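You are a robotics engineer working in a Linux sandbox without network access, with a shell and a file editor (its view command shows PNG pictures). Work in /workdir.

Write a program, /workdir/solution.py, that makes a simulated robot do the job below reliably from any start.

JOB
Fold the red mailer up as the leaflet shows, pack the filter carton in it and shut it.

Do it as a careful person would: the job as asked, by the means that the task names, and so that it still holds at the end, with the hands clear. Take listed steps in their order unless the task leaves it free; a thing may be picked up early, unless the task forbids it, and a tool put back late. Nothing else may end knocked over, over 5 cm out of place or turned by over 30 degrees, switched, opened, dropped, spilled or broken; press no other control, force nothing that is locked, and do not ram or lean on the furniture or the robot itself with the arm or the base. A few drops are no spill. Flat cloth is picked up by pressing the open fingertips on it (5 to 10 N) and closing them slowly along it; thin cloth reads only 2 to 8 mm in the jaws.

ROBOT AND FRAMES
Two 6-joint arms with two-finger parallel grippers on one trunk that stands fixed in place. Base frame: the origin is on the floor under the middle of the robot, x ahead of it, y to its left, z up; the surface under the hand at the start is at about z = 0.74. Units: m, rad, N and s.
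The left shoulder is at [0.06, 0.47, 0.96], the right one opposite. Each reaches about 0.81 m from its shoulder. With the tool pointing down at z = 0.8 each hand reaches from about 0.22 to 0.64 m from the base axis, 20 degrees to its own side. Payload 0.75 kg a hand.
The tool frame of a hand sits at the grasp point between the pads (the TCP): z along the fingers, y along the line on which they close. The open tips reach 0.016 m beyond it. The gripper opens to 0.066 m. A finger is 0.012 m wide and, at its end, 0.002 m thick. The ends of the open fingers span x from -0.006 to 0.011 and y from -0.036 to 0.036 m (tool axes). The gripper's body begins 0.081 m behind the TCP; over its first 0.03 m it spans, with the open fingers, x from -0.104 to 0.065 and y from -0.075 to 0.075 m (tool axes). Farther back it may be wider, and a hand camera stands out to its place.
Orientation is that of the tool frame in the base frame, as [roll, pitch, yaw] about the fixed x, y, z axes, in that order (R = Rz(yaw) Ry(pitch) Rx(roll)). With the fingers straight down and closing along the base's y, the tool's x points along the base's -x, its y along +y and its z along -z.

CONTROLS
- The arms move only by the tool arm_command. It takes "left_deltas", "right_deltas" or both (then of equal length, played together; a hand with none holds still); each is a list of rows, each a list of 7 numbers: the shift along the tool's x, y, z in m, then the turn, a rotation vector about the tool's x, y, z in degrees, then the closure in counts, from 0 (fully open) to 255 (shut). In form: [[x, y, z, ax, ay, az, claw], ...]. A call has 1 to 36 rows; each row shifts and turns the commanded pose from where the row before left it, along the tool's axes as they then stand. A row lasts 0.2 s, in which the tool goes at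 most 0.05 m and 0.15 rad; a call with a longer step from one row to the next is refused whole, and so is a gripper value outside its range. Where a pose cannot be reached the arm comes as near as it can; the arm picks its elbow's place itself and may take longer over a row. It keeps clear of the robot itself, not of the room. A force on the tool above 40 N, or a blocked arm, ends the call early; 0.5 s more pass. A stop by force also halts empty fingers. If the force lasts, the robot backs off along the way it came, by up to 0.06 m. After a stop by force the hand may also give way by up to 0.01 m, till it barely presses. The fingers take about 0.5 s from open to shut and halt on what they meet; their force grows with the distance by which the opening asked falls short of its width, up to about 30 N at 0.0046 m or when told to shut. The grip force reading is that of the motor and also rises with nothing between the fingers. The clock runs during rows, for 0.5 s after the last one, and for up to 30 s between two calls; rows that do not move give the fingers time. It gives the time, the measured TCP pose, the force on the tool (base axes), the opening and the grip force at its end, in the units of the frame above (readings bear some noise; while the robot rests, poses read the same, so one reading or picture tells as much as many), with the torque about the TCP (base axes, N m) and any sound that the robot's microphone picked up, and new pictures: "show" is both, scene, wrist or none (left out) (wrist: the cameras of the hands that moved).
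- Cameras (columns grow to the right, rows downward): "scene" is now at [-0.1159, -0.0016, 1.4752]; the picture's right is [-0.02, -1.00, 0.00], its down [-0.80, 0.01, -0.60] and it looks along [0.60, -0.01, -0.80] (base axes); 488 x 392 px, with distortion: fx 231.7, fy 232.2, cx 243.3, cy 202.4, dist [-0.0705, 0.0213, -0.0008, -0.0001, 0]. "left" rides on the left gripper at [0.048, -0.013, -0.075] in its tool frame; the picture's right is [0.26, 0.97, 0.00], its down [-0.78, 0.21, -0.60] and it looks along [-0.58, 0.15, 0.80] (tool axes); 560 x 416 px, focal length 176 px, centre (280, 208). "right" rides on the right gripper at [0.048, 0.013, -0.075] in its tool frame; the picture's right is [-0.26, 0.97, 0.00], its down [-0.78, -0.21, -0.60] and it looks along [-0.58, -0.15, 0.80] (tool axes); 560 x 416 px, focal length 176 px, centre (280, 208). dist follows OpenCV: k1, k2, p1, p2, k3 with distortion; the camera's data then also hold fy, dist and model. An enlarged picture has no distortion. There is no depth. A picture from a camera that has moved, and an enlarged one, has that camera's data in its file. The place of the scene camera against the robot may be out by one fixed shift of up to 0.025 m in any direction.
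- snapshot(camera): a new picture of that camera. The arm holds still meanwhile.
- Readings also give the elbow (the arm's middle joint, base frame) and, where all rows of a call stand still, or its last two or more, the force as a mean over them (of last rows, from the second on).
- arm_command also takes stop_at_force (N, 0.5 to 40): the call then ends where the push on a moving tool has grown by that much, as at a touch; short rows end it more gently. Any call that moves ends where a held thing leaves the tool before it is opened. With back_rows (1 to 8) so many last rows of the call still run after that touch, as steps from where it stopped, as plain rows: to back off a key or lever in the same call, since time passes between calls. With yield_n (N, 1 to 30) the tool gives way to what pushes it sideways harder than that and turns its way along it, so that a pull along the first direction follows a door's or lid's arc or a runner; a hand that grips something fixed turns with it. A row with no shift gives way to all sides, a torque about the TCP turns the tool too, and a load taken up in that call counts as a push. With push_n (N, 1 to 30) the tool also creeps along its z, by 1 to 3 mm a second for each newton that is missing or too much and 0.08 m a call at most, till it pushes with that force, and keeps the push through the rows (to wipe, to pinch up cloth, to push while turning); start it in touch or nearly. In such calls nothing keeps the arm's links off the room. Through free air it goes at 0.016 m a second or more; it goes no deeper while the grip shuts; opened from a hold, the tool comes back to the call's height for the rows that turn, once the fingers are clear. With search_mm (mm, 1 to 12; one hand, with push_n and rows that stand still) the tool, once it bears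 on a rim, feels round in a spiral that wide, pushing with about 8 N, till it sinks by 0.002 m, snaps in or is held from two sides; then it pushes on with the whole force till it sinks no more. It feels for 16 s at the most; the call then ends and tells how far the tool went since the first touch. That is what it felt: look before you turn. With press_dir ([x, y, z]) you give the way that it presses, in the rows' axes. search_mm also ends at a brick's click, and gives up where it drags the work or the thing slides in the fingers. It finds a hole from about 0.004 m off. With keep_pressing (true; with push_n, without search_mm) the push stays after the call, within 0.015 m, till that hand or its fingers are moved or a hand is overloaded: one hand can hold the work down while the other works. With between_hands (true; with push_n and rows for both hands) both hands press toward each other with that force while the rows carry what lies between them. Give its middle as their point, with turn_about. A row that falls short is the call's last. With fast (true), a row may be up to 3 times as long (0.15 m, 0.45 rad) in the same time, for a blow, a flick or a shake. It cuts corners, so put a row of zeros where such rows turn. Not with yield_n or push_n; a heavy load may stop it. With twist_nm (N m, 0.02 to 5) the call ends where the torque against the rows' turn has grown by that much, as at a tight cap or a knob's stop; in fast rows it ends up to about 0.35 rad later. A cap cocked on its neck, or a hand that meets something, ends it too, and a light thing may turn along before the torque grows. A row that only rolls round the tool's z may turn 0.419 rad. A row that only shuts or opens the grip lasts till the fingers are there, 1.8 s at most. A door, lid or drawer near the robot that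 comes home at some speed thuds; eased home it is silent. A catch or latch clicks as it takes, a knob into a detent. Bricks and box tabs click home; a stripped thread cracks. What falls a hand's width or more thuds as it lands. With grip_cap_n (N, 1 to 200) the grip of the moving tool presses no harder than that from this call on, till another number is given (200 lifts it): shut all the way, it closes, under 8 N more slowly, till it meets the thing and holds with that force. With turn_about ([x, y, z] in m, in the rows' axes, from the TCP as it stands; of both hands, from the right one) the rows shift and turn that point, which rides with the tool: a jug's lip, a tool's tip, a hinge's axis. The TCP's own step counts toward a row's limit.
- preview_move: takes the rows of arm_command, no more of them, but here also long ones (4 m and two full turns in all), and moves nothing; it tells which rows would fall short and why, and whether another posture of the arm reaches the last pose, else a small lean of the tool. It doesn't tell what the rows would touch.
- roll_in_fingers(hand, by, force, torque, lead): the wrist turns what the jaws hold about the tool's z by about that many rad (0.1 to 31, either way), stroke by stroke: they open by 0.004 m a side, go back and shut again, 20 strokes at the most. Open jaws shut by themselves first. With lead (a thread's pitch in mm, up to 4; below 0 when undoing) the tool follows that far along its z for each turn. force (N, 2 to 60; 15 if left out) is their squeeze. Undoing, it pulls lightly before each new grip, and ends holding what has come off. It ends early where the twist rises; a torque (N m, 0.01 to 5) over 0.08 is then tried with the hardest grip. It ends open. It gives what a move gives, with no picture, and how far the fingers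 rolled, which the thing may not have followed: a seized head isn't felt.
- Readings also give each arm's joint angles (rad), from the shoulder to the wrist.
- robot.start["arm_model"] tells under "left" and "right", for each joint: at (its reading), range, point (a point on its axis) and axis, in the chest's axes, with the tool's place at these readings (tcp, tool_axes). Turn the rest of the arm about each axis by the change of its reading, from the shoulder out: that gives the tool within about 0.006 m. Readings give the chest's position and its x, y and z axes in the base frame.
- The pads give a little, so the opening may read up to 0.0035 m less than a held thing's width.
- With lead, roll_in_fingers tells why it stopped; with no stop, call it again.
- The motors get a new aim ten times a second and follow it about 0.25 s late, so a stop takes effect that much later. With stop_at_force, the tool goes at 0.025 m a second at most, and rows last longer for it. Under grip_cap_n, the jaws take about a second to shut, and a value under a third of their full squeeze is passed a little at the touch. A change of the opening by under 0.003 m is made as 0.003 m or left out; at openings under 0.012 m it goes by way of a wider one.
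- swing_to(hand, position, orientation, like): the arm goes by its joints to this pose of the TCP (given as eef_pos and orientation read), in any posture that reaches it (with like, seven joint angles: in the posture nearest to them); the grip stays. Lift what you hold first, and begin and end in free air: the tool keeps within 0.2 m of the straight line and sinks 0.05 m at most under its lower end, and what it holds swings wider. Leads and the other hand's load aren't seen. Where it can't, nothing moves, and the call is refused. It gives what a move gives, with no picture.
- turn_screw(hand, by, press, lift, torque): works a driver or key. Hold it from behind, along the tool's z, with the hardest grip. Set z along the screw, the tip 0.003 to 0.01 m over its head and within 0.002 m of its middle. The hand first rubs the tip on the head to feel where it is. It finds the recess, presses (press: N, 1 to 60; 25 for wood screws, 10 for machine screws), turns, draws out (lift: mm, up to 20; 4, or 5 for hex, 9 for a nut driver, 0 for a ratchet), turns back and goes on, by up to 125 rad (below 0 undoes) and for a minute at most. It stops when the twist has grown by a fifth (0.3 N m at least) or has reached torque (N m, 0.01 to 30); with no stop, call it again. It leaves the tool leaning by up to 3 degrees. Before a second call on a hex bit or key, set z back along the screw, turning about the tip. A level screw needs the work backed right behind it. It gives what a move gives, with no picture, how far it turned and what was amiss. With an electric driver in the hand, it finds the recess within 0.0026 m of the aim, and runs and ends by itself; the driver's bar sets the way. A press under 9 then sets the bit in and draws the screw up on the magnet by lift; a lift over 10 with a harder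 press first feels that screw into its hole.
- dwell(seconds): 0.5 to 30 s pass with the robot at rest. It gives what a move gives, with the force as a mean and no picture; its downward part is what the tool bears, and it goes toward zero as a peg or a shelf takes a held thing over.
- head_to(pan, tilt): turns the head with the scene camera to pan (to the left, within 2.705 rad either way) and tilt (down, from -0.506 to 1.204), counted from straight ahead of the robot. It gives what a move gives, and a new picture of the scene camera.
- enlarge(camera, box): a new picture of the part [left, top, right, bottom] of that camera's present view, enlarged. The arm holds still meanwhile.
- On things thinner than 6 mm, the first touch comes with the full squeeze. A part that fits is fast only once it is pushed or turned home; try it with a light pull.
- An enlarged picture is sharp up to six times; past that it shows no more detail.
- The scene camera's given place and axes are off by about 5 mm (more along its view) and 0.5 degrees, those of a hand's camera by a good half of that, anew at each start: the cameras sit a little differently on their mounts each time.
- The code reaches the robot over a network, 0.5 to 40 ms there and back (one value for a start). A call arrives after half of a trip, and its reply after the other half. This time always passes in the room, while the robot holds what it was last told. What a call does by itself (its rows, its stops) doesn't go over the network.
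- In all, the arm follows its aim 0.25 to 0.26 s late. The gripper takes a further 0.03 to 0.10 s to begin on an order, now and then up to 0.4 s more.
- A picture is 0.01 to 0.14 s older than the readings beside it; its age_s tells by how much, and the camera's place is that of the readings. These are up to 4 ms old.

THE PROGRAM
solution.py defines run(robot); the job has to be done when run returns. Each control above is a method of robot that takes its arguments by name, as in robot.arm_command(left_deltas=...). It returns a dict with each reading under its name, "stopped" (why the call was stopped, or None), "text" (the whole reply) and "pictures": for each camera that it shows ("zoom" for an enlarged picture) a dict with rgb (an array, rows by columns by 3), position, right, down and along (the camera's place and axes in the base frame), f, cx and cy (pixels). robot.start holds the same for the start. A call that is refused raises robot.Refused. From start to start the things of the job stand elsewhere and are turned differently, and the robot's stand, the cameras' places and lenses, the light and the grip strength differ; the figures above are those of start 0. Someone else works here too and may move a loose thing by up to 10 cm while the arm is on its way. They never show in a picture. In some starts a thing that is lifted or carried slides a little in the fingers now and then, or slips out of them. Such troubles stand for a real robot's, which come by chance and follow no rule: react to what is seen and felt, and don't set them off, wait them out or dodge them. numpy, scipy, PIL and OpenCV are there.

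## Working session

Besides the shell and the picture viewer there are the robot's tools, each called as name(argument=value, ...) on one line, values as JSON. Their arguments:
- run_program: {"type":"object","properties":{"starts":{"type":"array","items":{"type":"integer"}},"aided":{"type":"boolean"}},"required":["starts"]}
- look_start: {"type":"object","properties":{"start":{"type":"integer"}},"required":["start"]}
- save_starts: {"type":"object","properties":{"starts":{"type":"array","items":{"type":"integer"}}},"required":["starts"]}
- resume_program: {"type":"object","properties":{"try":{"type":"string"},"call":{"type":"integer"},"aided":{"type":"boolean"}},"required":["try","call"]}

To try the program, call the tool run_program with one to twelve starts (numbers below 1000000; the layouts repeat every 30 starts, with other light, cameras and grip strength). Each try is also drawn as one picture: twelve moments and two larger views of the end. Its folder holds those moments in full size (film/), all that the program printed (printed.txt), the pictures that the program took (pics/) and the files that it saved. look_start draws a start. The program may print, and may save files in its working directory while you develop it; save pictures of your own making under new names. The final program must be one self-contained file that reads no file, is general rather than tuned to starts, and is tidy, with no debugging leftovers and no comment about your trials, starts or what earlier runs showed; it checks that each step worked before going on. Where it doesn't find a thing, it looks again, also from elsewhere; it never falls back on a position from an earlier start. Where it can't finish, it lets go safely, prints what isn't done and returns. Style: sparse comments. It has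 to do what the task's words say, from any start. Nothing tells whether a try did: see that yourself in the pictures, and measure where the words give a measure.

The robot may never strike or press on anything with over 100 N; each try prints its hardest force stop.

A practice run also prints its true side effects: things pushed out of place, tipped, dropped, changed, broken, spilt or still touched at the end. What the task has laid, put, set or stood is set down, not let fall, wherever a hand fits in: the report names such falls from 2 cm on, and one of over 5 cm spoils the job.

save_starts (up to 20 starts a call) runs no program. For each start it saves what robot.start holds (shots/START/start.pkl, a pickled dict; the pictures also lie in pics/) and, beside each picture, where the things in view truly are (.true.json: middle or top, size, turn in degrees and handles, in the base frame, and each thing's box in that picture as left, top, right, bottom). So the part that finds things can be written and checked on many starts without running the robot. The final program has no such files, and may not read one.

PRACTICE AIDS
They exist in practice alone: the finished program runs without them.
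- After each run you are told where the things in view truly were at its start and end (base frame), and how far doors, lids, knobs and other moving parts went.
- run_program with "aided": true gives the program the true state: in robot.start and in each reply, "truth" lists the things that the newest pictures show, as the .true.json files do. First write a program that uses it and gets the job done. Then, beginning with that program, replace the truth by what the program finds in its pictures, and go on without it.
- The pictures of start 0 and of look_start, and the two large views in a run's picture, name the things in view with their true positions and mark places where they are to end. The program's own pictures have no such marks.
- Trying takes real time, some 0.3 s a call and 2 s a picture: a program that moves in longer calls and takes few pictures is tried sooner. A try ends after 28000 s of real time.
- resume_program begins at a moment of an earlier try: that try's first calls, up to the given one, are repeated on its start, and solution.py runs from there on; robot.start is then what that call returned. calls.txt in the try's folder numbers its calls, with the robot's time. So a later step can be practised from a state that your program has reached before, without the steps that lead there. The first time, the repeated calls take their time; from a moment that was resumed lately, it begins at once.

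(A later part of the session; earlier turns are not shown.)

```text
truly, at the start (base frame, m): red mailer middle [0.337, 0.039, 0.741], turned -110.0 degrees; filter carton middle [0.409, -0.227, 0.754], turned 76.0 degrees; red mailer inside top [0.341, 0.038, 0.743], turned -110.0 degrees; red mailer left outer wall middle [0.376, 0.148, 0.741], turned to -0.0 degrees (shut 90.0, open 0.0); red mailer left front ear middle [0.302, 0.166, 0.741], turned to -0.0 degrees (shut 90.0, open 0.0); red mailer left wall top middle [0.387, 0.176, 0.741], turned to -0.0 degrees (shut 90.0, open 0.0); red mailer front wall middle [0.264, 0.066, 0.741], turned to 0.0 degrees (shut 90.0, open 0.0); red mailer left inner wall middle [0.396, 0.203, 0.741], turned to -0.0 degrees (shut 90.0, open 0.0); red mailer left back ear middle [0.446, 0.114, 0.741], turned to 0.0 degrees (shut 90.0, open 0.0); red mailer back wall middle [0.411, 0.013, 0.741], turned to -0.0 degrees (shut 90.0, open 0.0); red mailer right inner wall middle [0.279, -0.124, 0.741], turned to 0.0 degrees (shut 90.0, open 0.0); red mailer right wall top middle [0.288, -0.097, 0.741], turned to -0.0 degrees (shut 90.0, open 0.0); red mailer right outer wall middle [0.299, -0.069, 0.741], turned to -0.0 degrees (shut 90.0, open 0.0); red mailer right front ear middle [0.229, -0.036, 0.741], turned to -0.0 degrees (shut 90.0, open 0.0); red mailer left lid wing middle [0.516, 0.077, 0.741], turned to 0.0 degrees (shut 90.0, open 0.0); red mailer right back ear middle [0.373, -0.088, 0.741], turned to 0.0 degrees (shut 90.0, open 0.0)
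truly, at the end (base frame, m): red mailer middle [0.38, 0.007, 0.741], turned -91.0 degrees; red mailer inside top [0.384, 0.007, 0.743], turned -91.0 degrees; red mailer left wall top middle [0.381, 0.092, 0.795], turned to 81.4 degrees (shut 90.0, open 0.0); red mailer left front ear middle [0.352, 0.093, 0.767], turned to 89.4 degrees (shut 90.0, open 0.0); red mailer left outer wall middle [0.381, 0.096, 0.768], turned to 89.5 degrees (shut 90.0, open 0.0); red mailer left inner wall middle [0.381, 0.089, 0.77], turned to 97.7 degrees (shut 90.0, open 0.0); red mailer left lid wing middle [0.382, 0.084, 0.773], turned to 89.8 degrees (shut 90.0, open 0.0); red mailer right wall top middle [0.38, -0.078, 0.795], turned to 82.6 degrees (shut 90.0, open 0.0); red mailer left back ear middle [0.41, 0.092, 0.766], turned to 89.5 degrees (shut 90.0, open 0.0); red mailer right front ear middle [0.35, -0.078, 0.767], turned to 89.4 degrees (shut 90.0, open 0.0); red mailer right outer wall middle [0.38, -0.081, 0.768], turned to 89.5 degrees (shut 90.0, open 0.0); red mailer right inner wall middle [0.38, -0.074, 0.77], turned to 96.5 degrees (shut 90.0, open 0.0); red mailer right lid wing middle [0.38, -0.07, 0.773], turned to 89.3 degrees (shut 90.0, open 0.0); red mailer right back ear middle [0.408, -0.078, 0.766], turned to 89.4 degrees (shut 90.0, open 0.0); hair towel middle [0.426, 0.526, 0.763], its own corners [[0.406, 0.517, 0.745], [0.532, 0.429, 0.748], [0.517, 0.61, 0.745], [0.315, 0.662, 0.745]], 33% lying open; red mailer lid middle [0.381, 0.007, 0.792], turned to 91.5 degrees (shut 90.0, open 0.0)
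truly, parts that move: red mailer left outer wall turns from 90 (shut) to 0 (open) degrees: -0 at the start, -0 to 90.4 on the way, 89.5 at the end; red mailer left front ear turns from 90 (shut) to 0 (open) degrees: -0 at the start, -14.8 to 145.3 on the way, 89.4 at the end; red mailer left wall top turns from 90 (shut) to 0 (open) degrees: -0 at the start, -0.1 to 91.3 on the way, 81.4 at the end; red mailer front wall turns from 90 (shut) to 0 (open) degrees: 0 at the start, 0 to 141.8 on the way, 89.3 at the end; red mailer left inner wall turns from 90 (shut) to 0 (open) degrees: -0 at the start, -0.1 to 103.9 on the way, 97.7 at the end; red mailer left back ear turns from 90 (shut) to 0 (open) degrees: 0 at the start, -14.6 to 145.5 on the way, 89.5 at the end; red mailer back wall turns from 90 (shut) to 0 (open) degrees: -0 at the start, -0.1 to 143.1 on the way, 91.2 at the end; red mailer right inner wall turns from 90 (shut) to 0 (open) degrees: 0 at the start, 0 to 108.2 on the way, 96.5 at the end
stages done; robot s 937.0

start 70: the program ran to its end; ended at 992 s after 420 calls; force stops 1, the hardest at 40 N; side effects: none; picture: runs/067_start70/film.png
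truly, at the start (base frame, m): red mailer middle [0.38, 0.038, 0.741], turned -65.0 degrees; filter carton middle [0.49, -0.276, 0.754], turned -47.0 degrees; red mailer inside top [0.383, 0.04, 0.743], turned -65.0 degrees; red mailer left outer wall middle [0.33, 0.142, 0.741], turned to -0.0 degrees (shut 90.0, open 0.0); red mailer left wall top middle [0.317, 0.169, 0.741], turned to -0.0 degrees (shut 90.0, open 0.0); red mailer left front ear middle [0.264, 0.102, 0.741], turned to -0.0 degrees (shut 90.0, open 0.0); red mailer left back ear middle [0.403, 0.168, 0.741], turned to 0.0 degrees (shut 90.0, open 0.0); red mailer left inner wall middle [0.305, 0.195, 0.741], turned to -0.0 degrees (shut 90.0, open 0.0); red mailer front wall middle [0.309, 0.005, 0.741], turned to 0.0 degrees (shut 90.0, open 0.0); red mailer back wall middle [0.45, 0.072, 0.741], turned to -0.0 degrees (shut 90.0, open 0.0); red mailer left lid wing middle [0.478, 0.192, 0.741], turned to 0.0 degrees (shut 90.0, open 0.0); red mailer right front ear middle [0.357, -0.092, 0.741], turned to -0.0 degrees (shut 90.0, open 0.0); red mailer lid middle [0.519, 0.105, 0.741], turned to -0.0 degrees (shut 90.0, open 0.0); red mailer right outer wall middle [0.429, -0.066, 0.741], turned to -0.0 degrees (shut 90.0, open 0.0); red mailer right back ear middle [0.495, -0.026, 0.741], turned to 0.0 degrees (shut 90.0, open 0.0); red mailer right inner wall middle [0.454, -0.119, 0.741], turned to -0.0 degrees (shut 90.0, open 0.0)
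truly, at the end (base frame, m): red mailer middle [0.382, -0.004, 0.741], turned -92.0 degrees; red mailer inside top [0.386, -0.004, 0.743], turned -92.0 degrees; red mailer left wall top middle [0.384, 0.081, 0.795], turned to 81.5 degrees (shut 90.0, open 0.0); red mailer left front ear middle [0.355, 0.082, 0.767], turned to 89.4 degrees (shut 90.0, open 0.0); red mailer left outer wall middle [0.384, 0.084, 0.768], turned to 89.5 degrees (shut 90.0, open 0.0); red mailer left inner wall middle [0.384, 0.077, 0.77], turned to 97.7 degrees (shut 90.0, open 0.0); red mailer left lid wing middle [0.385, 0.073, 0.773], turned to 88.8 degrees (shut 90.0, open 0.0); red mailer right wall top middle [0.38, -0.09, 0.795], turned to 81.8 degrees (shut 90.0, open 0.0); red mailer left back ear middle [0.413, 0.08, 0.766], turned to 89.5 degrees (shut 90.0, open 0.0); red mailer right front ear middle [0.35, -0.089, 0.767], turned to 89.4 degrees (shut 90.0, open 0.0); hair towel middle [0.426, 0.476, 0.763], its own corners [[0.406, 0.467, 0.745], [0.532, 0.379, 0.748], [0.517, 0.56, 0.745], [0.315, 0.612, 0.745]], 33% lying open; red mailer right outer wall middle [0.379, -0.093, 0.768], turned to 89.5 degrees (shut 90.0, open 0.0); red mailer right inner wall middle [0.38, -0.086, 0.77], turned to 97.4 degrees (shut 90.0, open 0.0); red mailer right lid wing middle [0.38, -0.082, 0.773], turned to 88.8 degrees (shut 90.0, open 0.0); red mailer right back ear middle [0.408, -0.09, 0.766], turned to 89.5 degrees (shut 90.0, open 0.0); red mailer lid middle [0.382, -0.004, 0.792], turned to 91.2 degrees (shut 90.0, open 0.0)
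truly, parts that move: red mailer left outer wall turns from 90 (shut) to 0 (open) degrees: -0 at the start, -0.1 to 90.4 on the way, 89.5 at the end; red mailer left wall top turns from 90 (shut) to 0 (open) degrees: -0 at the start, -0.1 to 91.8 on the way, 81.5 at the end; red mailer left front ear turns from 90 (shut) to 0 (open) degrees: -0 at the start, -14 to 144 on the way, 89.4 at the end; red mailer left back ear turns from 90 (shut) to 0 (open) degrees: 0 at the start, -14.5 to 146.4 on the way, 89.5 at the end; red mailer left inner wall turns from 90 (shut) to 0 (open) degrees: -0 at the start, -0.1 to 105.2 on the way, 97.7 at the end; red mailer front wall turns from 90 (shut) to 0 (open) degrees: 0 at the start, 0 to 141.4 on the way, 89.1 at the end; red mailer back wall turns from 90 (shut) to 0 (open) degrees: -0 at the start, -0.1 to 143.1 on the way, 91.3 at the end; red mailer left lid wing turns from 90 (shut) to 0 (open) degrees: 0 at the start, 0 to 148.5 on the way, 88.8 at the end
Broke off trying to fold the front wall up: stopped in row 1 (right hand): the force on the tool passed its limit at 40 N (the readings are from after the stop); the commanded pose is now the measured one
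stages done; robot s 992.4

start 72: the program ran to its end; ended at 930 s after 384 calls; force stops 0; side effects: none; picture: runs/067_start72/film.png
truly, at the start (base frame, m): red mailer middle [0.387, -0.052, 0.741], turned -101.0 degrees; filter carton middle [0.524, -0.291, 0.754], turned 148.0 degrees; red mailer inside top [0.391, -0.053, 0.743], turned -101.0 degrees; red mailer right inner wall middle [0.353, -0.222, 0.741], turned to 0.0 degrees (shut 90.0, open 0.0); red mailer right wall top middle [0.358, -0.194, 0.741], turned to -0.0 degrees (shut 90.0, open 0.0); red mailer right back ear middle [0.441, -0.172, 0.741], turned to 0.0 degrees (shut 90.0, open 0.0); red mailer left front ear middle [0.334, 0.069, 0.741], turned to -0.0 degrees (shut 90.0, open 0.0); red mailer front wall middle [0.311, -0.036, 0.741], turned to 0.0 degrees (shut 90.0, open 0.0); red mailer left outer wall middle [0.41, 0.061, 0.741], turned to -0.0 degrees (shut 90.0, open 0.0); red mailer right outer wall middle [0.364, -0.164, 0.741], turned to -0.0 degrees (shut 90.0, open 0.0); red mailer left wall top middle [0.416, 0.09, 0.741], turned to -0.0 degrees (shut 90.0, open 0.0); red mailer right lid wing middle [0.52, -0.177, 0.741], turned to 0.0 degrees (shut 90.0, open 0.0); red mailer left inner wall middle [0.422, 0.119, 0.741], turned to -0.0 degrees (shut 90.0, open 0.0); red mailer left back ear middle [0.484, 0.038, 0.741], turned to 0.0 degrees (shut 90.0, open 0.0); red mailer back wall middle [0.464, -0.067, 0.741], turned to -0.0 degrees (shut 90.0, open 0.0); red mailer right front ear middle [0.291, -0.142, 0.741], turned to -0.0 degrees (shut 90.0, open 0.0)
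truly, at the end (base frame, m): red mailer middle [0.388, 0.002, 0.741], turned -91.0 degrees; filter carton middle [0.394, 0.004, 0.757], turned 179.0 degrees; red mailer inside top [0.392, 0.002, 0.743], turned -91.0 degrees; red mailer left wall top middle [0.39, 0.087, 0.795], turned to 82.9 degrees (shut 90.0, open 0.0); red mailer left front ear middle [0.36, 0.088, 0.767], turned to 89.4 degrees (shut 90.0, open 0.0); red mailer right wall top middle [0.386, -0.083, 0.795], turned to 82.0 degrees (shut 90.0, open 0.0); red mailer left outer wall middle [0.39, 0.091, 0.768], turned to 89.5 degrees (shut 90.0, open 0.0); red mailer left inner wall middle [0.39, 0.084, 0.77], turned to 96.2 degrees (shut 90.0, open 0.0); red mailer left lid wing middle [0.39, 0.079, 0.773], turned to 89.4 degrees (shut 90.0, open 0.0); red mailer right front ear middle [0.356, -0.082, 0.767], turned to 89.4 degrees (shut 90.0, open 0.0); red mailer right outer wall middle [0.386, -0.086, 0.768], turned to 89.5 degrees (shut 90.0, open 0.0); red mailer left back ear middle [0.418, 0.087, 0.766], turned to 89.4 degrees (shut 90.0, open 0.0); red mailer right inner wall middle [0.386, -0.079, 0.77], turned to 97.2 degrees (shut 90.0, open 0.0); red mailer right lid wing middle [0.387, -0.075, 0.773], turned to 88.8 degrees (shut 90.0, open 0.0); red mailer right back ear middle [0.415, -0.084, 0.766], turned to 89.5 degrees (shut 90.0, open 0.0); hair towel middle [0.476, 0.476, 0.763], its own corners [[0.456, 0.467, 0.745], [0.582, 0.379, 0.748], [0.567, 0.56, 0.745], [0.365, 0.612, 0.745]], 33% lying open
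truly, parts that move: red mailer right inner wall turns from 90 (shut) to 0 (open) degrees: 0 at the start, 0 to 108.6 on the way, 97.2 at the end; red mailer right wall top turns from 90 (shut) to 0 (open) degrees: -0 at the start, -0 to 98 on the way, 82 at the end; red mailer right back ear turns from 90 (shut) to 0 (open) degrees: 0 at the start, -17.1 to 140.9 on the way, 89.5 at the end; red mailer left front ear turns from 90 (shut) to 0 (open) degrees: -0 at the start, -10.7 to 146.1 on the way, 89.4 at the end; red mailer front wall turns from 90 (shut) to 0 (open) degrees: 0 at the start, 0 to 139.8 on the way, 89.1 at the end; red mailer left outer wall turns from 90 (shut) to 0 (open) degrees: -0 at the start, -0.5 to 90.4 on the way, 89.5 at the end; red mailer right outer wall turns from 90 (shut) to 0 (open) degrees: -0 at the start, -0.1 to 90 on the way, 89.5 at the end; red mailer left wall top turns from 90 (shut) to 0 (open) degrees: -0 at the start, -0 to 93.9 on the way, 82.9 at the end
stages done; robot s 929.8

start 73: the program ran to its end; ended at 951 s after 393 calls; force stops 0; side effects: none; picture: runs/067_start73/film.png
truly, at the start (base frame, m): red mailer middle [0.401, -0.014, 0.741], turned 135.0 degrees; filter carton middle [0.397, -0.32, 0.754], turned 63.0 degrees; red mailer inside top [0.398, -0.017, 0.743], turned 135.0 degrees; red mailer right outer wall middle [0.319, 0.067, 0.741], turned to -0.0 degrees (shut 90.0, open 0.0); red mailer right wall top middle [0.298, 0.088, 0.741], turned to -0.0 degrees (shut 90.0, open 0.0); red mailer right front ear middle [0.378, 0.116, 0.741], turned to -0.0 degrees (shut 90.0, open 0.0); red mailer right inner wall middle [0.277, 0.108, 0.741], turned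 to -0.0 degrees (shut 90.0, open 0.0); red mailer right back ear middle [0.271, 0.007, 0.741], turned to 0.0 degrees (shut 90.0, open 0.0); red mailer front wall middle [0.455, 0.042, 0.741], turned to 0.0 degrees (shut 90.0, open 0.0); red mailer back wall middle [0.346, -0.07, 0.741], turned to -0.0 degrees (shut 90.0, open 0.0); red mailer right lid wing middle [0.224, -0.057, 0.741], turned to -0.0 degrees (shut 90.0, open 0.0); red mailer lid middle [0.293, -0.124, 0.741], turned to -0.0 degrees (shut 90.0, open 0.0); red mailer left outer wall middle [0.483, -0.095, 0.741], turned to -0.0 degrees (shut 90.0, open 0.0); red mailer left front ear middle [0.531, -0.034, 0.741], turned to -0.0 degrees (shut 90.0, open 0.0); red mailer left back ear middle [0.424, -0.144, 0.741], turned to 0.0 degrees (shut 90.0, open 0.0); red mailer left lid wing middle [0.361, -0.192, 0.741], turned to 0.0 degrees (shut 90.0, open 0.0)
truly, at the end (base frame, m): red mailer middle [0.381, 0.011, 0.741], turned -89.0 degrees; filter carton middle [0.391, 0.015, 0.757], turned 0.0 degrees; red mailer inside top [0.385, 0.011, 0.743], turned -89.0 degrees; red mailer left wall top middle [0.38, 0.096, 0.795], turned to 83.8 degrees (shut 90.0, open 0.0); red mailer left front ear middle [0.351, 0.096, 0.767], turned to 89.4 degrees (shut 90.0, open 0.0); red mailer right wall top middle [0.382, -0.074, 0.795], turned to 83.8 degrees (shut 90.0, open 0.0); red mailer left outer wall middle [0.38, 0.1, 0.768], turned to 89.5 degrees (shut 90.0, open 0.0); red mailer left inner wall middle [0.38, 0.093, 0.77], turned to 95.4 degrees (shut 90.0, open 0.0); red mailer left lid wing middle [0.381, 0.088, 0.773], turned to 89.3 degrees (shut 90.0, open 0.0); red mailer right front ear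 middle [0.353, -0.074, 0.767], turned to 89.4 degrees (shut 90.0, open 0.0); red mailer right outer wall middle [0.382, -0.077, 0.768], turned to 89.5 degrees (shut 90.0, open 0.0); red mailer left back ear middle [0.409, 0.097, 0.766], turned to 89.4 degrees (shut 90.0, open 0.0); red mailer right inner wall middle [0.382, -0.07, 0.77], turned to 95.4 degrees (shut 90.0, open 0.0); red mailer right lid wing middle [0.383, -0.066, 0.773], turned to 90.0 degrees (shut 90.0, open 0.0); hair towel middle [0.476, 0.476, 0.763], its own corners [[0.456, 0.467, 0.745], [0.582, 0.379, 0.748], [0.567, 0.56, 0.745], [0.365, 0.612, 0.745]], 33% lying open; red mailer lid middle [0.382, 0.011, 0.792], turned to 91.3 degrees (shut 90.0, open 0.0)
truly, parts that move: red mailer right outer wall turns from 90 (shut) to 0 (open) degrees: -0 at the start, -0.3 to 90.4 on the way, 89.5 at the end; red mailer right wall top turns from 90 (shut) to 0 (open) degrees: -0 at the start, -0 to 98.3 on the way, 83.8 at the end; red mailer right front ear turns from 90 (shut) to 0 (open) degrees: -0 at the start, -12.2 to 142.6 on the way, 89.4 at the end; red mailer right inner wall turns from 90 (shut) to 0 (open) degrees: -0 at the start, -0 to 108.5 on the way, 95.4 at the end; red mailer right back ear turns from 90 (shut) to 0 (open) degrees: 0 at the start, -15.7 to 140.8 on the way, 89.4 at the end; red mailer front wall turns from 90 (shut) to 0 (open) degrees: 0 at the start, 0 to 140.5 on the way, 89.1 at the end; red mailer back wall turns from 90 (shut) to 0 (open) degrees: -0 at the start, -0.1 to 143.5 on the way, 91.3 at the end; red mailer right lid wing turns from 90 (shut) to 0 (open) degrees: -0 at the start, -2.7 to 151.1 on the way, 90 at the end
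stages done; robot s 950.6

start 74: the program ran to its end; ended at 1017 s after 426 calls; force stops 1, the hardest at 40 N; side effects: none; picture: runs/067_start74/film.png
truly, at the start (base frame, m): red mailer middle [0.335, -0.039, 0.741], turned -98.0 degrees; filter carton middle [0.474, -0.262, 0.754], turned 90.0 degrees; red mailer inside top [0.339, -0.04, 0.743], turned -98.0 degrees; red mailer right inner wall middle [0.311, -0.211, 0.741], turned to -0.0 degrees (shut 90.0, open 0.0); red mailer right wall top middle [0.315, -0.182, 0.741], turned to -0.0 degrees (shut 90.0, open 0.0); red mailer right back ear middle [0.396, -0.156, 0.741], turned to 0.0 degrees (shut 90.0, open 0.0); red mailer right outer wall middle [0.319, -0.153, 0.741], turned to -0.0 degrees (shut 90.0, open 0.0); red mailer right lid wing middle [0.475, -0.156, 0.741], turned to 0.0 degrees (shut 90.0, open 0.0); red mailer right front ear middle [0.244, -0.134, 0.741], turned to -0.0 degrees (shut 90.0, open 0.0); red mailer front wall middle [0.258, -0.028, 0.741], turned to 0.0 degrees (shut 90.0, open 0.0); red mailer left front ear middle [0.275, 0.078, 0.741], turned to -0.0 degrees (shut 90.0, open 0.0); red mailer left outer wall middle [0.352, 0.075, 0.741], turned to -0.0 degrees (shut 90.0, open 0.0); red mailer back wall middle [0.413, -0.05, 0.741], turned to -0.0 degrees (shut 90.0, open 0.0); red mailer left wall top middle [0.356, 0.104, 0.741], turned to -0.0 degrees (shut 90.0, open 0.0); red mailer lid middle [0.488, -0.061, 0.741], turned to -0.0 degrees (shut 90.0, open 0.0); red mailer left inner wall middle [0.36, 0.133, 0.741], turned to -0.0 degrees (shut 90.0, open 0.0)
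truly, at the end (base frame, m): red mailer middle [0.4, 0.004, 0.741], turned -92.0 degrees; filter carton middle [0.407, 0.008, 0.757], turned -2.0 degrees; red mailer inside top [0.404, 0.004, 0.743], turned -92.0 degrees; red mailer left wall top middle [0.403, 0.09, 0.795], turned to 83.9 degrees (shut 90.0, open 0.0); hair towel middle [0.376, 0.476, 0.763], its own corners [[0.356, 0.467, 0.745], [0.482, 0.379, 0.748], [0.467, 0.56, 0.745], [0.265, 0.612, 0.745]], 33% lying open; red mailer left front ear middle [0.373, 0.091, 0.767], turned to 89.4 degrees (shut 90.0, open 0.0); red mailer left outer wall middle [0.403, 0.093, 0.768], turned to 89.5 degrees (shut 90.0, open 0.0); red mailer right wall top middle [0.396, -0.081, 0.795], turned to 84.5 degrees (shut 90.0, open 0.0); red mailer left inner wall middle [0.403, 0.086, 0.77], turned to 95.2 degrees (shut 90.0, open 0.0); red mailer left lid wing middle [0.403, 0.081, 0.773], turned to 90.0 degrees (shut 90.0, open 0.0); red mailer right front ear middle [0.367, -0.08, 0.767], turned to 89.4 degrees (shut 90.0, open 0.0); red mailer left back ear middle [0.431, 0.088, 0.766], turned to 89.4 degrees (shut 90.0, open 0.0); red mailer right outer wall middle [0.396, -0.084, 0.768], turned to 89.5 degrees (shut 90.0, open 0.0); red mailer right inner wall middle [0.396, -0.077, 0.769], turned to 94.7 degrees (shut 90.0, open 0.0); red mailer right lid wing middle [0.397, -0.073, 0.773], turned to 89.1 degrees (shut 90.0, open 0.0); red mailer right back ear middle [0.425, -0.082, 0.766], turned to 89.4 degrees (shut 90.0, open 0.0)
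truly, parts that move: red mailer right inner wall turns from 90 (shut) to 0 (open) degrees: -0 at the start, -0 to 108.4 on the way, 94.7 at the end; red mailer right wall top turns from 90 (shut) to 0 (open) degrees: -0 at the start, -0 to 98.3 on the way, 84.5 at the end; red mailer right back ear turns from 90 (shut) to 0 (open) degrees: 0 at the start, -19.7 to 140.8 on the way, 89.4 at the end; red mailer right outer wall turns from 90 (shut) to 0 (open) degrees: -0 at the start, -0.1 to 90.4 on the way, 89.5 at the end; red mailer right lid wing turns from 90 (shut) to 0 (open) degrees: 0 at the start, -1.9 to 149.4 on the way, 89.1 at the end; red mailer right front ear turns from 90 (shut) to 0 (open) degrees: -0 at the start, -12.9 to 140.8 on the way, 89.4 at the end; red mailer front wall turns from 90 (shut) to 0 (open) degrees: 0 at the start, 0 to 140.9 on the way, 89.2 at the end; red mailer left front ear turns from 90 (shut) to 0 (open) degrees: -0 at the start, -12.9 to 147.6 on the way, 89.4 at the end
Broke off trying to fold the front wall up: stopped in row 4 (left hand): the arm was blocked; the commanded pose is now the measured one
Broke off trying to fold the front wall up: stopped in row 1 (right hand): the force on the tool passed its limit at 40 N (the readings are from after the stop); the commanded pose is now the measured one
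stages done; robot s 1017.0

start 75: the program ran to its end; ended at 954 s after 387 calls; force stops 0; side effects: none; picture: runs/067_start75/film.png
truly, at the start (base frame, m): red mailer middle [0.34, -0.021, 0.741], turned -110.0 degrees; filter carton middle [0.438, -0.249, 0.754], turned -47.0 degrees; red mailer inside top [0.344, -0.022, 0.743], turned -110.0 degrees; red mailer left outer wall middle [0.38, 0.087, 0.741], turned to -0.0 degrees (shut 90.0, open 0.0); red mailer left front ear middle [0.306, 0.106, 0.741], turned to -0.0 degrees (shut 90.0, open 0.0); red mailer left wall top middle [0.391, 0.115, 0.741], turned to -0.0 degrees (shut 90.0, open 0.0); red mailer left inner wall middle [0.401, 0.142, 0.741], turned to -0.0 degrees (shut 90.0, open 0.0); red mailer left back ear middle [0.449, 0.053, 0.741], turned to 0.0 degrees (shut 90.0, open 0.0); red mailer front wall middle [0.267, 0.006, 0.741], turned to 0.0 degrees (shut 90.0, open 0.0); red mailer right back ear middle [0.374, -0.148, 0.741], turned to 0.0 degrees (shut 90.0, open 0.0); red mailer right inner wall middle [0.279, -0.184, 0.741], turned to 0.0 degrees (shut 90.0, open 0.0); red mailer right wall top middle [0.289, -0.157, 0.741], turned to -0.0 degrees (shut 90.0, open 0.0); red mailer right outer wall middle [0.3, -0.129, 0.741], turned to -0.0 degrees (shut 90.0, open 0.0); red mailer back wall middle [0.413, -0.048, 0.741], turned to -0.0 degrees (shut 90.0, open 0.0); red mailer right lid wing middle [0.452, -0.165, 0.741], turned to 0.0 degrees (shut 90.0, open 0.0); red mailer left lid wing middle [0.519, 0.015, 0.741], turned to 0.0 degrees (shut 90.0, open 0.0)
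truly, at the end (base frame, m): red mailer middle [0.398, 0.027, 0.741], turned -93.0 degrees; filter carton middle [0.405, 0.028, 0.757], turned -2.0 degrees; red mailer inside top [0.402, 0.027, 0.743], turned -93.0 degrees; red mailer left wall top middle [0.403, 0.112, 0.795], turned to 84.0 degrees (shut 90.0, open 0.0); red mailer left front ear middle [0.373, 0.114, 0.767], turned to 89.4 degrees (shut 90.0, open 0.0); red mailer right wall top middle [0.394, -0.058, 0.795], turned to 82.4 degrees (shut 90.0, open 0.0); red mailer left outer wall middle [0.403, 0.115, 0.768], turned to 89.5 degrees (shut 90.0, open 0.0); red mailer left inner wall middle [0.402, 0.108, 0.77], turned to 95.2 degrees (shut 90.0, open 0.0); red mailer left lid wing middle [0.403, 0.103, 0.773], turned to 91.5 degrees (shut 90.0, open 0.0); red mailer right front ear middle [0.364, -0.056, 0.767], turned to 89.4 degrees (shut 90.0, open 0.0); red mailer right outer wall middle [0.393, -0.061, 0.768], turned to 89.5 degrees (shut 90.0, open 0.0); red mailer left back ear middle [0.431, 0.11, 0.766], turned to 89.4 degrees (shut 90.0, open 0.0); red mailer right inner wall middle [0.394, -0.054, 0.77], turned to 96.7 degrees (shut 90.0, open 0.0); red mailer right lid wing middle [0.395, -0.05, 0.773], turned to 89.1 degrees (shut 90.0, open 0.0); hair towel middle [0.426, 0.526, 0.763], its own corners [[0.406, 0.517, 0.745], [0.532, 0.429, 0.748], [0.517, 0.61, 0.745], [0.315, 0.662, 0.745]], 33% lying open; red mailer right back ear middle [0.422, -0.06, 0.766], turned to 89.4 degrees (shut 90.0, open 0.0)
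truly, parts that move: red mailer left outer wall turns from 90 (shut) to 0 (open) degrees: -0 at the start, -0.1 to 90.4 on the way, 89.5 at the end; red mailer left front ear turns from 90 (shut) to 0 (open) degrees: -0 at the start, -11 to 147.7 on the way, 89.4 at the end; red mailer left wall top turns from 90 (shut) to 0 (open) degrees: -0 at the start, -0.1 to 94.3 on the way, 84 at the end; red mailer left inner wall turns from 90 (shut) to 0 (open) degrees: -0 at the start, -0.1 to 109.4 on the way, 95.2 at the end; red mailer left back ear turns from 90 (shut) to 0 (open) degrees: 0 at the start, -20.5 to 149.2 on the way, 89.4 at the end; red mailer front wall turns from 90 (shut) to 0 (open) degrees: 0 at the start, 0 to 140 on the way, 89.3 at the end; red mailer right back ear turns from 90 (shut) to 0 (open) degrees: 0 at the start, -20.5 to 140.6 on the way, 89.4 at the end; red mailer right inner wall turns from 90 (shut) to 0 (open) degrees: 0 at the start, 0 to 106.1 on the way, 96.7 at the end
stages done; robot s 953.9

start 76: the program ran to its end; ended at 940 s after 386 calls; force stops 0; side effects: none; picture: runs/067_start76/film.png
truly, at the start (base frame, m): red mailer middle [0.411, -0.02, 0.741], turned -26.0 degrees; filter carton middle [0.45, -0.255, 0.754], turned 43.0 degrees; red mailer inside top [0.413, -0.017, 0.743], turned -26.0 degrees; red mailer front wall middle [0.376, -0.09, 0.741], turned to 0.0 degrees (shut 90.0, open 0.0); red mailer left back ear middle [0.349, 0.096, 0.741], turned to 0.0 degrees (shut 90.0, open 0.0); red mailer right front ear middle [0.473, -0.136, 0.741], turned to -0.0 degrees (shut 90.0, open 0.0); red mailer left outer wall middle [0.308, 0.031, 0.741], turned to -0.0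 degrees (shut 90.0, open 0.0); red mailer left wall top middle [0.281, 0.044, 0.741], turned to -0.0 degrees (shut 90.0, open 0.0); red mailer left lid wing middle [0.394, 0.162, 0.741], turned to 0.0 degrees (shut 90.0, open 0.0); red mailer left inner wall middle [0.255, 0.057, 0.741], turned to -0.0 degrees (shut 90.0, open 0.0); red mailer back wall middle [0.445, 0.05, 0.741], turned to -0.0 degrees (shut 90.0, open 0.0); red mailer left front ear middle [0.281, -0.041, 0.741], turned to -0.0 degrees (shut 90.0, open 0.0); red mailer lid middle [0.479, 0.118, 0.741], turned to -0.0 degrees (shut 90.0, open 0.0); red mailer right outer wall middle [0.514, -0.071, 0.741], turned to -0.0 degrees (shut 90.0, open 0.0); red mailer right wall top middle [0.541, -0.084, 0.741], turned to -0.0 degrees (shut 90.0, open 0.0); red mailer tuck flap middle [0.512, 0.183, 0.741], turned to -0.0 degrees (shut 90.0, open 0.0)
truly, at the end (base frame, m): red mailer middle [0.375, 0.011, 0.741], turned -92.0 degrees; red mailer inside top [0.379, 0.011, 0.743], turned -92.0 degrees; red mailer left wall top middle [0.379, 0.096, 0.795], turned to 82.5 degrees (shut 90.0, open 0.0); red mailer left front ear middle [0.349, 0.097, 0.767], turned to 89.4 degrees (shut 90.0, open 0.0); red mailer left outer wall middle [0.379, 0.099, 0.768], turned to 89.5 degrees (shut 90.0, open 0.0); red mailer right wall top middle [0.372, -0.074, 0.795], turned to 83.0 degrees (shut 90.0, open 0.0); red mailer left inner wall middle [0.378, 0.092, 0.77], turned to 96.7 degrees (shut 90.0, open 0.0); red mailer left lid wing middle [0.379, 0.088, 0.773], turned to 88.8 degrees (shut 90.0, open 0.0); hair towel middle [0.326, 0.526, 0.763], its own corners [[0.306, 0.517, 0.745], [0.432, 0.429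, 0.748], [0.417, 0.61, 0.745], [0.215, 0.662, 0.745]], 33% lying open; red mailer right front ear middle [0.343, -0.073, 0.767], turned to 89.4 degrees (shut 90.0, open 0.0); red mailer right outer wall middle [0.372, -0.078, 0.768], turned to 89.5 degrees (shut 90.0, open 0.0); red mailer right inner wall middle [0.372, -0.071, 0.77], turned to 96.1 degrees (shut 90.0, open 0.0); red mailer right lid wing middle [0.373, -0.066, 0.773], turned to 89.3 degrees (shut 90.0, open 0.0); red mailer right back ear middle [0.401, -0.075, 0.766], turned to 89.4 degrees (shut 90.0, open 0.0); red mailer lid middle [0.376, 0.011, 0.792], turned to 91.3 degrees (shut 90.0, open 0.0); red mailer front wall middle [0.323, 0.013, 0.768], turned to 89.1 degrees (shut 90.0, open 0.0)
truly, parts that move: red mailer front wall turns from 90 (shut) to 0 (open) degrees: 0 at the start, 0 to 142 on the way, 89.1 at the end; red mailer left back ear turns from 90 (shut) to 0 (open) degrees: 0 at the start, -16.7 to 146.8 on the way, 89.5 at the end; red mailer right front ear turns from 90 (shut) to 0 (open) degrees: -0 at the start, -15.8 to 139.4 on the way, 89.4 at the end; red mailer left outer wall turns from 90 (shut) to 0 (open) degrees: -0 at the start, -0 to 90 on the way, 89.5 at the end; red mailer left wall top turns from 90 (shut) to 0 (open) degrees: -0 at the start, -0.1 to 95.1 on the way, 82.5 at the end; red mailer left lid wing turns from 90 (shut) to 0 (open) degrees: 0 at the start, 0 to 148.3 on the way, 88.8 at the end; red mailer left inner wall turns from 90 (shut) to 0 (open) degrees: -0 at the start, -0.1 to 108.4 on the way, 96.7 at the end; red mailer back wall turns from 90 (shut) to 0 (open) degrees: -0 at the start, -0.1 to 143.7 on the way, 91.4 at the end
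stages done; robot s 940.2
```

```bash
cd /workdir; cp -r src src_v5; for s in 63 70 74; do echo "--- $s"; awk '/stage 2/{f=1} /stage 3/{f=0} f' runs/067_start$s/log.txt | grep -v "stops so far\|left the tool" | awk '/== to fold the front/{g=1} g' | grep -v "peak\|dwelt\|released" | cut -c1-200 | head -22; done; for s in 61 64 66 67 68 72 73 75 76; do grep -h -m3 "pressed\|clamped\|pried" runs/067_start$s/log.txt | cut -c1-150; done
```

```text
--- 63
[85] == to fold the front wall up  | d[0.3 0.3] -0 z2 t0 
[89] pressed r [-44.3 -76.    2.3] err[ 0.7 -3.4 -0. ] rot[-0.1 -0.2 -0.4] F[-3.8 -7.5 21.2] w60.8 | d[0.3 0.3] -0 z1 t0 
[90] clamped r [-44.2 -75.2   2.4] err[ 0.8 -2.6  0.1] rot[-0.3  0.1 -0.4] F[-3.3 -7.1 21.1] w58.1 | d[0.3 0.3] -0 z1 t0 
   STOPPED 92 stopped in row 2 (right hand): the force on the tool passed it [286.5 295.8 955.8] [ 329.3 -137.1  756.3]
[92] stopped: stopped in row 2 (right hand): the force on the tool passed its limit at 40 N (the readings are from after the stop); the commanded pose is now the measured one  | d[0.3 1.3] -0 z2 t0 fr
[96] t174 SEEN [382.4 -40.4] -4 h0.92  | off[ 0.6 -0.1] -0.6 
[102] dragged 8 [-13.2  -9.5   0. ] r [ -1.6 -56.1   3.9] err[-0.9 -2.6  1.2] rot[-0.3 -0.3  0.8] F[2.4 6.1 4.6] w0.0 | d[-4.  -8.4] 4 z2 t0 front=0
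[104] t186 SEEN [377.9 -49.2] 1 h0.93  | off[-0.1 -0.3] 0.3 
[106] == to fold the front wall up  | d[-0.1 -0.3] 0 z2 t0 
[110] pressed r [-45.6 -75.3   2.5] err[-0.6 -2.8  0.2] rot[-0.   0.2 -0.4] F[-3.9 -5.6 20.3] w61.9 | d[-0.1 -0.3] 0 z1 t0 
[111] clamped r [-45.5 -74.7   2.4] err[-0.5 -2.2  0.1] rot[-0.2  0.2 -0.3] F[-2.4 -6.2 20.7] w58.7 | d[ 0.9 -0.3] 0 z1 t0 
[113] pried r [-45.6 -71.4  18.7] err[-0.6  0.1 -1.7] rot[ 1.1  0.9 -1. ] F[ -2.5 -10.5  21.6] w50.0 | d[0.9 1.7] -1 z1 t0 front=37 Lfear=1
[117] t214 SEEN [379.3 -43.2] 1 h0.93 front=14 | off[-0.4  0.7] -0.4 
   JUMP 122 red mailer [0.369, -0.051, 0.741] 1.0 -> [0.36, -0.061, 0.741] 1.0 0 hands [[0.2874, 0.2935, 0.9588], [0.3581, -0.0337, 0.7523]]
[122] dragged 0 [-10.3 -10.3   0. ] r [-12.   28.6   4.1] err[-1.5 -1.2  1.4] rot[-0.4 -0.1  0.4] F[4.6 6.3 3.5] w0.0 | d[-7.6 -8.1] -0 z1 t0 front=13
[124] t225 SEEN [371.4 -51.4] 1 h0.86 front=13 Rinner=-4 | off[0.4 0. ] -0.3 TRUE Rinner=-0
[125] == to fold the front wall up  | d[0.4 0. ] -0 z1 t0 
[140] t270 SEEN [371.2 -51.8] 0 h0.96 front=85 Rinner=-3 | off[0.6 0.4] -0.1 
== checkpoint 2 at call 140, t=270.1
--- 70
[100] == to fold the front wall up  | d[ 1.  -0.8] 0 z2 t0 
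[104] pressed r [-45.6 -74.8   1.2] err[-0.6 -2.3 -1.1] rot[-0.1 -0.2  0. ] F[-1.6 -4.1 15.9] w62.1 | d[0.9 0.2] 0 z1 t0 
[105] clamped r [-45.5 -76.9   1.6] err[-0.5 -4.4 -0.7] rot[-0.9 -0.1  0.1] F[-3.  -7.  21.8] w55.4 | d[0.9 0.2] 0 z1 t0 front=1
   STOPPED 106 stopped in row 1 (right hand): the force on the tool passed it [285.3 278.4 958.4] [ 312.3 -140.4  760.2]
[106] stopped: stopped in row 1 (right hand): the force on the tool passed its limit at 40 N (the readings are from after the stop); the commanded pose is now the measured one  | d[0.4 6.2] 1 z2 t0 Lf
[109] t182 SEEN [374.7 -45.8] -3 h0.90 Lfear=4 | off[ 0.8 -0.8] 0.9 
[115] dragged 7 [-5.1 -4.2  0. ] r [  4.8 -48.9   3. ] err[-0.4 -1.   0.3] rot[-0.3  0.1  0.5] F[-6.8  0.2  9.4] w0.0 | d[ 1.9 -1.8] 2 z1 t0 front=0
[117] t195 SEEN [375.8 -47.3] -2 h0.90 Lfear=3 | off[ 0.8 -0.3] 0.3 
[119] == to fold the front wall up  | d[ 0.8 -0.3] 0 z2 t0 
[123] pressed r [-46.1 -74.4   1.3] err[-1.1 -1.9 -1. ] rot[-0.3 -0.3  0.1] F[-1.9 -1.4 14.4] w62.1 | d[0.7 0.7] 0 z1 t0 
[124] clamped r [-46.  -76.3   1.4] err[-1.  -3.8 -0.9] rot[-0.6  0.1  0.1] F[-2.5 -4.9 20.7] w55.4 | d[ 0.8 -0.3] 0 z2 t0 
[126] pried r [-46.2 -73.7  19.6] err[-1.2 -2.1 -0.8] rot[ 0.5  0.7 -0.8] F[ -5.4 -12.4  20.6] w45.8 | d[0.7 1.7] 0 z1 t0 front=38
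[130] t222 SEEN [377.1 -41.8] -3 h0.89 front=14 Router=4 Rinner=-4 | off[0.4 0.2] 1.0 TRUE Rinner=-0
   JUMP 135 red mailer [0.365, -0.061, 0.741] -2.0 -> [0.355, -0.072, 0.741] -3.0 0 hands [[0.2852, 0.2779, 0.9602], [0.3575, -0.039, 0.7619]]
[135] dragged 0 [-10.1 -12.    0. ] r [-12.8  25.5   2.9] err[-3.3 -2.   0.2] rot[-0.2 -0.1  0.8] F[5.3 5.  4.7] w0.0 | d[ -8.  -11.3] -0 z1 t0 front=13
[137] t234 SEEN [367.4 -53. ] -3 h0.86 front=14 Lfear=4 Rfear=3 Router=4 Rinner=-4 | off[ 1.2 -0.6] 0.1 TRUE Router=0 TRUE Rinner=-0
[138] == to fold the front wall up  | d[ 1.2 -0.6] 0 z2 t0 
[153] t278 SEEN [368.7 -51.6] -2 h0.95 front=84 Router=4 Rinner=-4 | off[ 0.9 -1.1] 0.5 TRUE Router=0 TRUE Rinner=-0
== checkpoint 2 at call 153, t=277.7
--- 74
[114] == to fold the front wall up  | d[ 0.2 -0.7] 0 z2 t0 
[118] pressed r [-45.4 -74.2   1.4] err[-0.4 -1.7 -0.9] rot[-0.  0.  0.] F[-1.  -5.  16.1] w62.0 | d[ 0.2 -0.7] 0 z1 t0 
[119] clamped r [-45.5 -74.7   1.5] err[-0.5 -2.2 -0.8] rot[-0.4  0.3  0. ] F[-1.6 -5.6 19.8] w59.2 | d[ 0.2 -0.7] 0 z1 t0 
   STOPPED 120 stopped in row 1 (right hand): the force on the tool passed it [301.1 292.3 955.9] [ 333.2 -132.2  757.8]
[120] stopped: stopped in row 1 (right hand): the force on the tool passed its limit at 40 N (the readings are from after the stop); the commanded pose is now the measured one  | d[1.1 1.3] 0 z2 t0 fr
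   JUMP 121 red mailer [0.38, -0.059, 0.742] -2.0 -> [0.382, -0.046, 0.742] -4.0 0 hands [[0.3013, 0.2923, 0.956], [0.3322, -0.1333, 0.8041]]
[123] t210 SEEN [377.3 -37.1] -4 h0.88  | off[ 1.1 -0.3] -0.4 
[129] dragged 9 [ -8.3 -12.8   0. ] r [  5.  -59.3   3.2] err[-0.2 -2.8  0.5] rot[-0.4 -0.4  0.9] F[1.3 6.4 3. ] w0.0 | d[ -1.2 -11.4] 7 z2 t0 front=0
[131] t223 SEEN [375.3 -48.5] 2 h0.91  | off[-0.   0.2] -0.0 
[133] == to fold the front wall up  | d[-0.   0.2] -0 z2 t0 
[137] pressed r [-46.3 -74.5   1.3] err[-1.3 -2.  -1. ] rot[-0.   0.1  0. ] F[-2.3 -4.4 17.3] w61.6 | d[-0.   0.2] -0 z1 t0 
[138] clamped r [-46.4 -75.3   1.4] err[-1.4 -2.8 -0.9] rot[-0.3  0.4  0. ] F[-3.  -5.3 20.9] w58.2 | d[ 0.9 -0.9] -0 z1 t0 
[140] pried r [-46.7 -72.1  18.2] err[-1.7 -0.6 -2.2] rot[ 1.3  1.  -0.8] F[ -3.1 -11.   19.5] w50.0 | d[0.  1.2] -0 z1 t0 front=37
[144] t250 SEEN [375.7 -44.5] 2 h0.90 front=14 Rinner=-3 | off[0.6 0.1] 0.2 
[144] == to fold the front wall up  | d[0.6 0.1] 0 z2 t0 front=13
[159] t294 SEEN [376.5 -43.9] 3 h0.94 front=84 Rinner=-5 | off[ 0.8 -0.5] -0.4 TRUE Rinner=-0
== checkpoint 2 at call 159, t=293.8
[111] pressed r [-45.5 -75.5   1.6] err[-0.5 -3.  -0.7] rot[-0.  -0.  -0.1] F[-1.6 -4.8 17. ] w62.2 | d[-1.6 -0.6] 0 z1 t0 
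[112] clamped r [-45.5 -75.1   1.8] err[-0.5 -2.6 -0.5] rot[-0.4  0.2  0. ] F[-1.2 -3.4 20.4] w57.7 | d[-1.6 -0.6] 0 z1 t0 
[114] pried r [-45.9 -71.9  17.9] err[-0.9 -0.4 -2.6] rot[ 1.3  1.  -1. ] F[-1.9 -8.5 19.2] w50.0 | d[-1.5  0.4] -1 z1 t0 front=37
[88] pressed r [-45.5 -74.4   1.3] err[-0.5 -1.9 -1. ] rot[-0.1 -0.2 -0.1] F[-3.2 -3.5 17.4] w61.8 | d[-0.3 -0.4] -1 z1 t0 
[89] clamped r [-45.5 -74.5   1.5] err[-0.5 -2.  -0.8] rot[-0.3  0.1  0. ] F[-0.7 -3.5 21.5] w59.1 | d[-0.4 -1.4] -1 z1 t0 
[91] pried r [-53.2 -73.    4.1] err[ -8.2  -1.5 -16.4] rot[ 0.7  1.7 -0.7] F[-3.6 -5.9  2.5] w0.0 | d[ -4.7 -13.2] -1 z2 t0 Rbear=1
[95] pressed r [-45.5 -75.1   2.4] err[-0.5 -2.6  0.1] rot[ 0. -0. -0.] F[ 1.8 -1.8 15.7] w61.6 | d[-0.5 -0.6] 0 z1 t0 
[96] clamped r [-45.5 -76.5   2.4] err[-0.5 -3.9  0.1] rot[-0.3  0.2 -0.1] F[-0.4 -5.4 21.6] w55.5 | d[-0.5 -0.6] 0 z1 t0 
[98] pried r [-45.7 -72.   18.6] err[-0.7 -0.5 -1.8] rot[ 1.3  1.1 -1.1] F[-1.3 -9.4 20.1] w49.9 | d[0.5 0.5] -1 z1 t0 front=37
[96] pressed r [-46.4 -75.3   1. ] err[-1.4 -2.8 -1.3] rot[-0.3  0.1  0.1] F[-2.8 -1.4 14. ] w62.1 | d[0.2 0.8] 0 z1 t0 
[97] clamped r [-46.  -76.4   1.2] err[-1.  -3.9 -1.1] rot[-0.7  0.2  0.1] F[-2.8 -2.4 18.5] w56.0 | d[ 1.3 -0.1] 0 z1 t0 
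[99] pried r [-46.1 -72.8  17.4] err[-1.1 -1.2 -3. ] rot[ 1.2  0.5 -0.5] F[-0.8 -6.8 15. ] w49.9 | d[1.2 0.9] 0 z1 t0 front=37
[97] pressed r [-45.4 -74.8   2. ] err[-0.4 -2.2 -0.3] rot[-0. -0. -0.] F[-2.  -6.4 18.6] w62.1 | d[0.6 0.8] 1 z1 t0 
[98] clamped r [-45.3 -74.3   2.1] err[-0.3 -1.8 -0.2] rot[-0.1 -0.1 -0. ] F[-1.8 -6.4 21.2] w59.5 | d[ 0.7 -0.2] 1 z1 t0 
[100] pried r [-45.4 -71.5  18.4] err[-0.4  0.  -2. ] rot[ 1.2  0.6 -0.6] F[-1.7 -9.2 20. ] w49.9 | d[0.5 1.8] -0 z1 t0 front=37 Rbear=1
[88] pressed r [-45.4 -74.9   1. ] err[-0.4 -2.3 -1.3] rot[-0.1  0.1  0.1] F[-2.5 -3.7 17.4] w61.6 | d[0.5 0.5] -1 z2 t0 
[89] clamped r [-45.  -75.5   1.3] err[-0.  -2.9 -1. ] rot[-0.5  0.3 -0. ] F[-2.5 -3.4 22.9] w56.6 | d[0.5 0.5] -1 z2 t0 
[91] pried r [-45.3 -72.6  17.5] err[-0.3 -1.1 -2.9] rot[ 1.1  0.6 -0.6] F[-1.5 -9.5 20. ] w49.9 | d[0.5 0.5] -1 z1 t0 front=37
[103] pressed r [-45.2 -73.7   2.3] err[-0.2 -1.2  0. ] rot[0.1 0.1 0. ] F[-1.1 -3.9 16.7] w61.5 | d[-0.2 -0.2] 1 z2 t0 
[104] clamped r [-45.2 -73.7   2.5] err[-0.2 -1.2  0.2] rot[-0.1  0.3 -0.1] F[-2.8 -5.1 19.3] w58.9 | d[-0.2 -0.2] 1 z2 t0 
[106] pried r [-44.8 -71.8  18.6] err[ 0.2 -0.2 -1.9] rot[ 1.3  0.9 -1.3] F[-0.7 -9.8 19.8] w50.1 | d[-0.2 -0.2] 1 z1 t0 front=37
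[96] pressed r [-47.  -74.1   1.5] err[-2.  -1.5 -0.8] rot[-0.1 -0.1  0.3] F[-3.7 -4.3 17.9] w61.9 | d[0.6 0.1] -1 z1 t0 
[97] clamped r [-46.7 -75.1   2.1] err[-1.7 -2.5 -0.1] rot[-0.5  0.1  0.2] F[-3.4 -4.4 21.2] w57.1 | d[0.6 0.1] -1 z1 t0 
[99] pried r [-46.7 -71.3  18.2] err[-1.7  0.3 -2.3] rot[ 1.   0.8 -0.3] F[ -4.4 -11.9  20.3] w49.9 | d[0.5 1.1] -1 z1 t0 front=37
[88] pressed r [-45.5 -73.3   1.7] err[-0.5 -0.8 -0.6] rot[ 0.1 -0.  -0. ] F[-1.2 -4.  16. ] w62.3 | d[-0.9  0.7] 0 z1 t0 
[89] clamped r [-45.5 -74.4   2.1] err[-0.5 -1.9 -0.2] rot[-0.3  0.1 -0.1] F[-1.1 -5.3 19.9] w58.2 | d[-0.9  0.7] 0 z1 t0 
[91] pried r [-45.8 -70.9  18.9] err[-0.8  0.6 -1.5] rot[ 1.   0.7 -0.7] F[ -0.3 -10.1  20.9] w49.9 | d[-1.   1.7] -1 z1 t0 front=37
```

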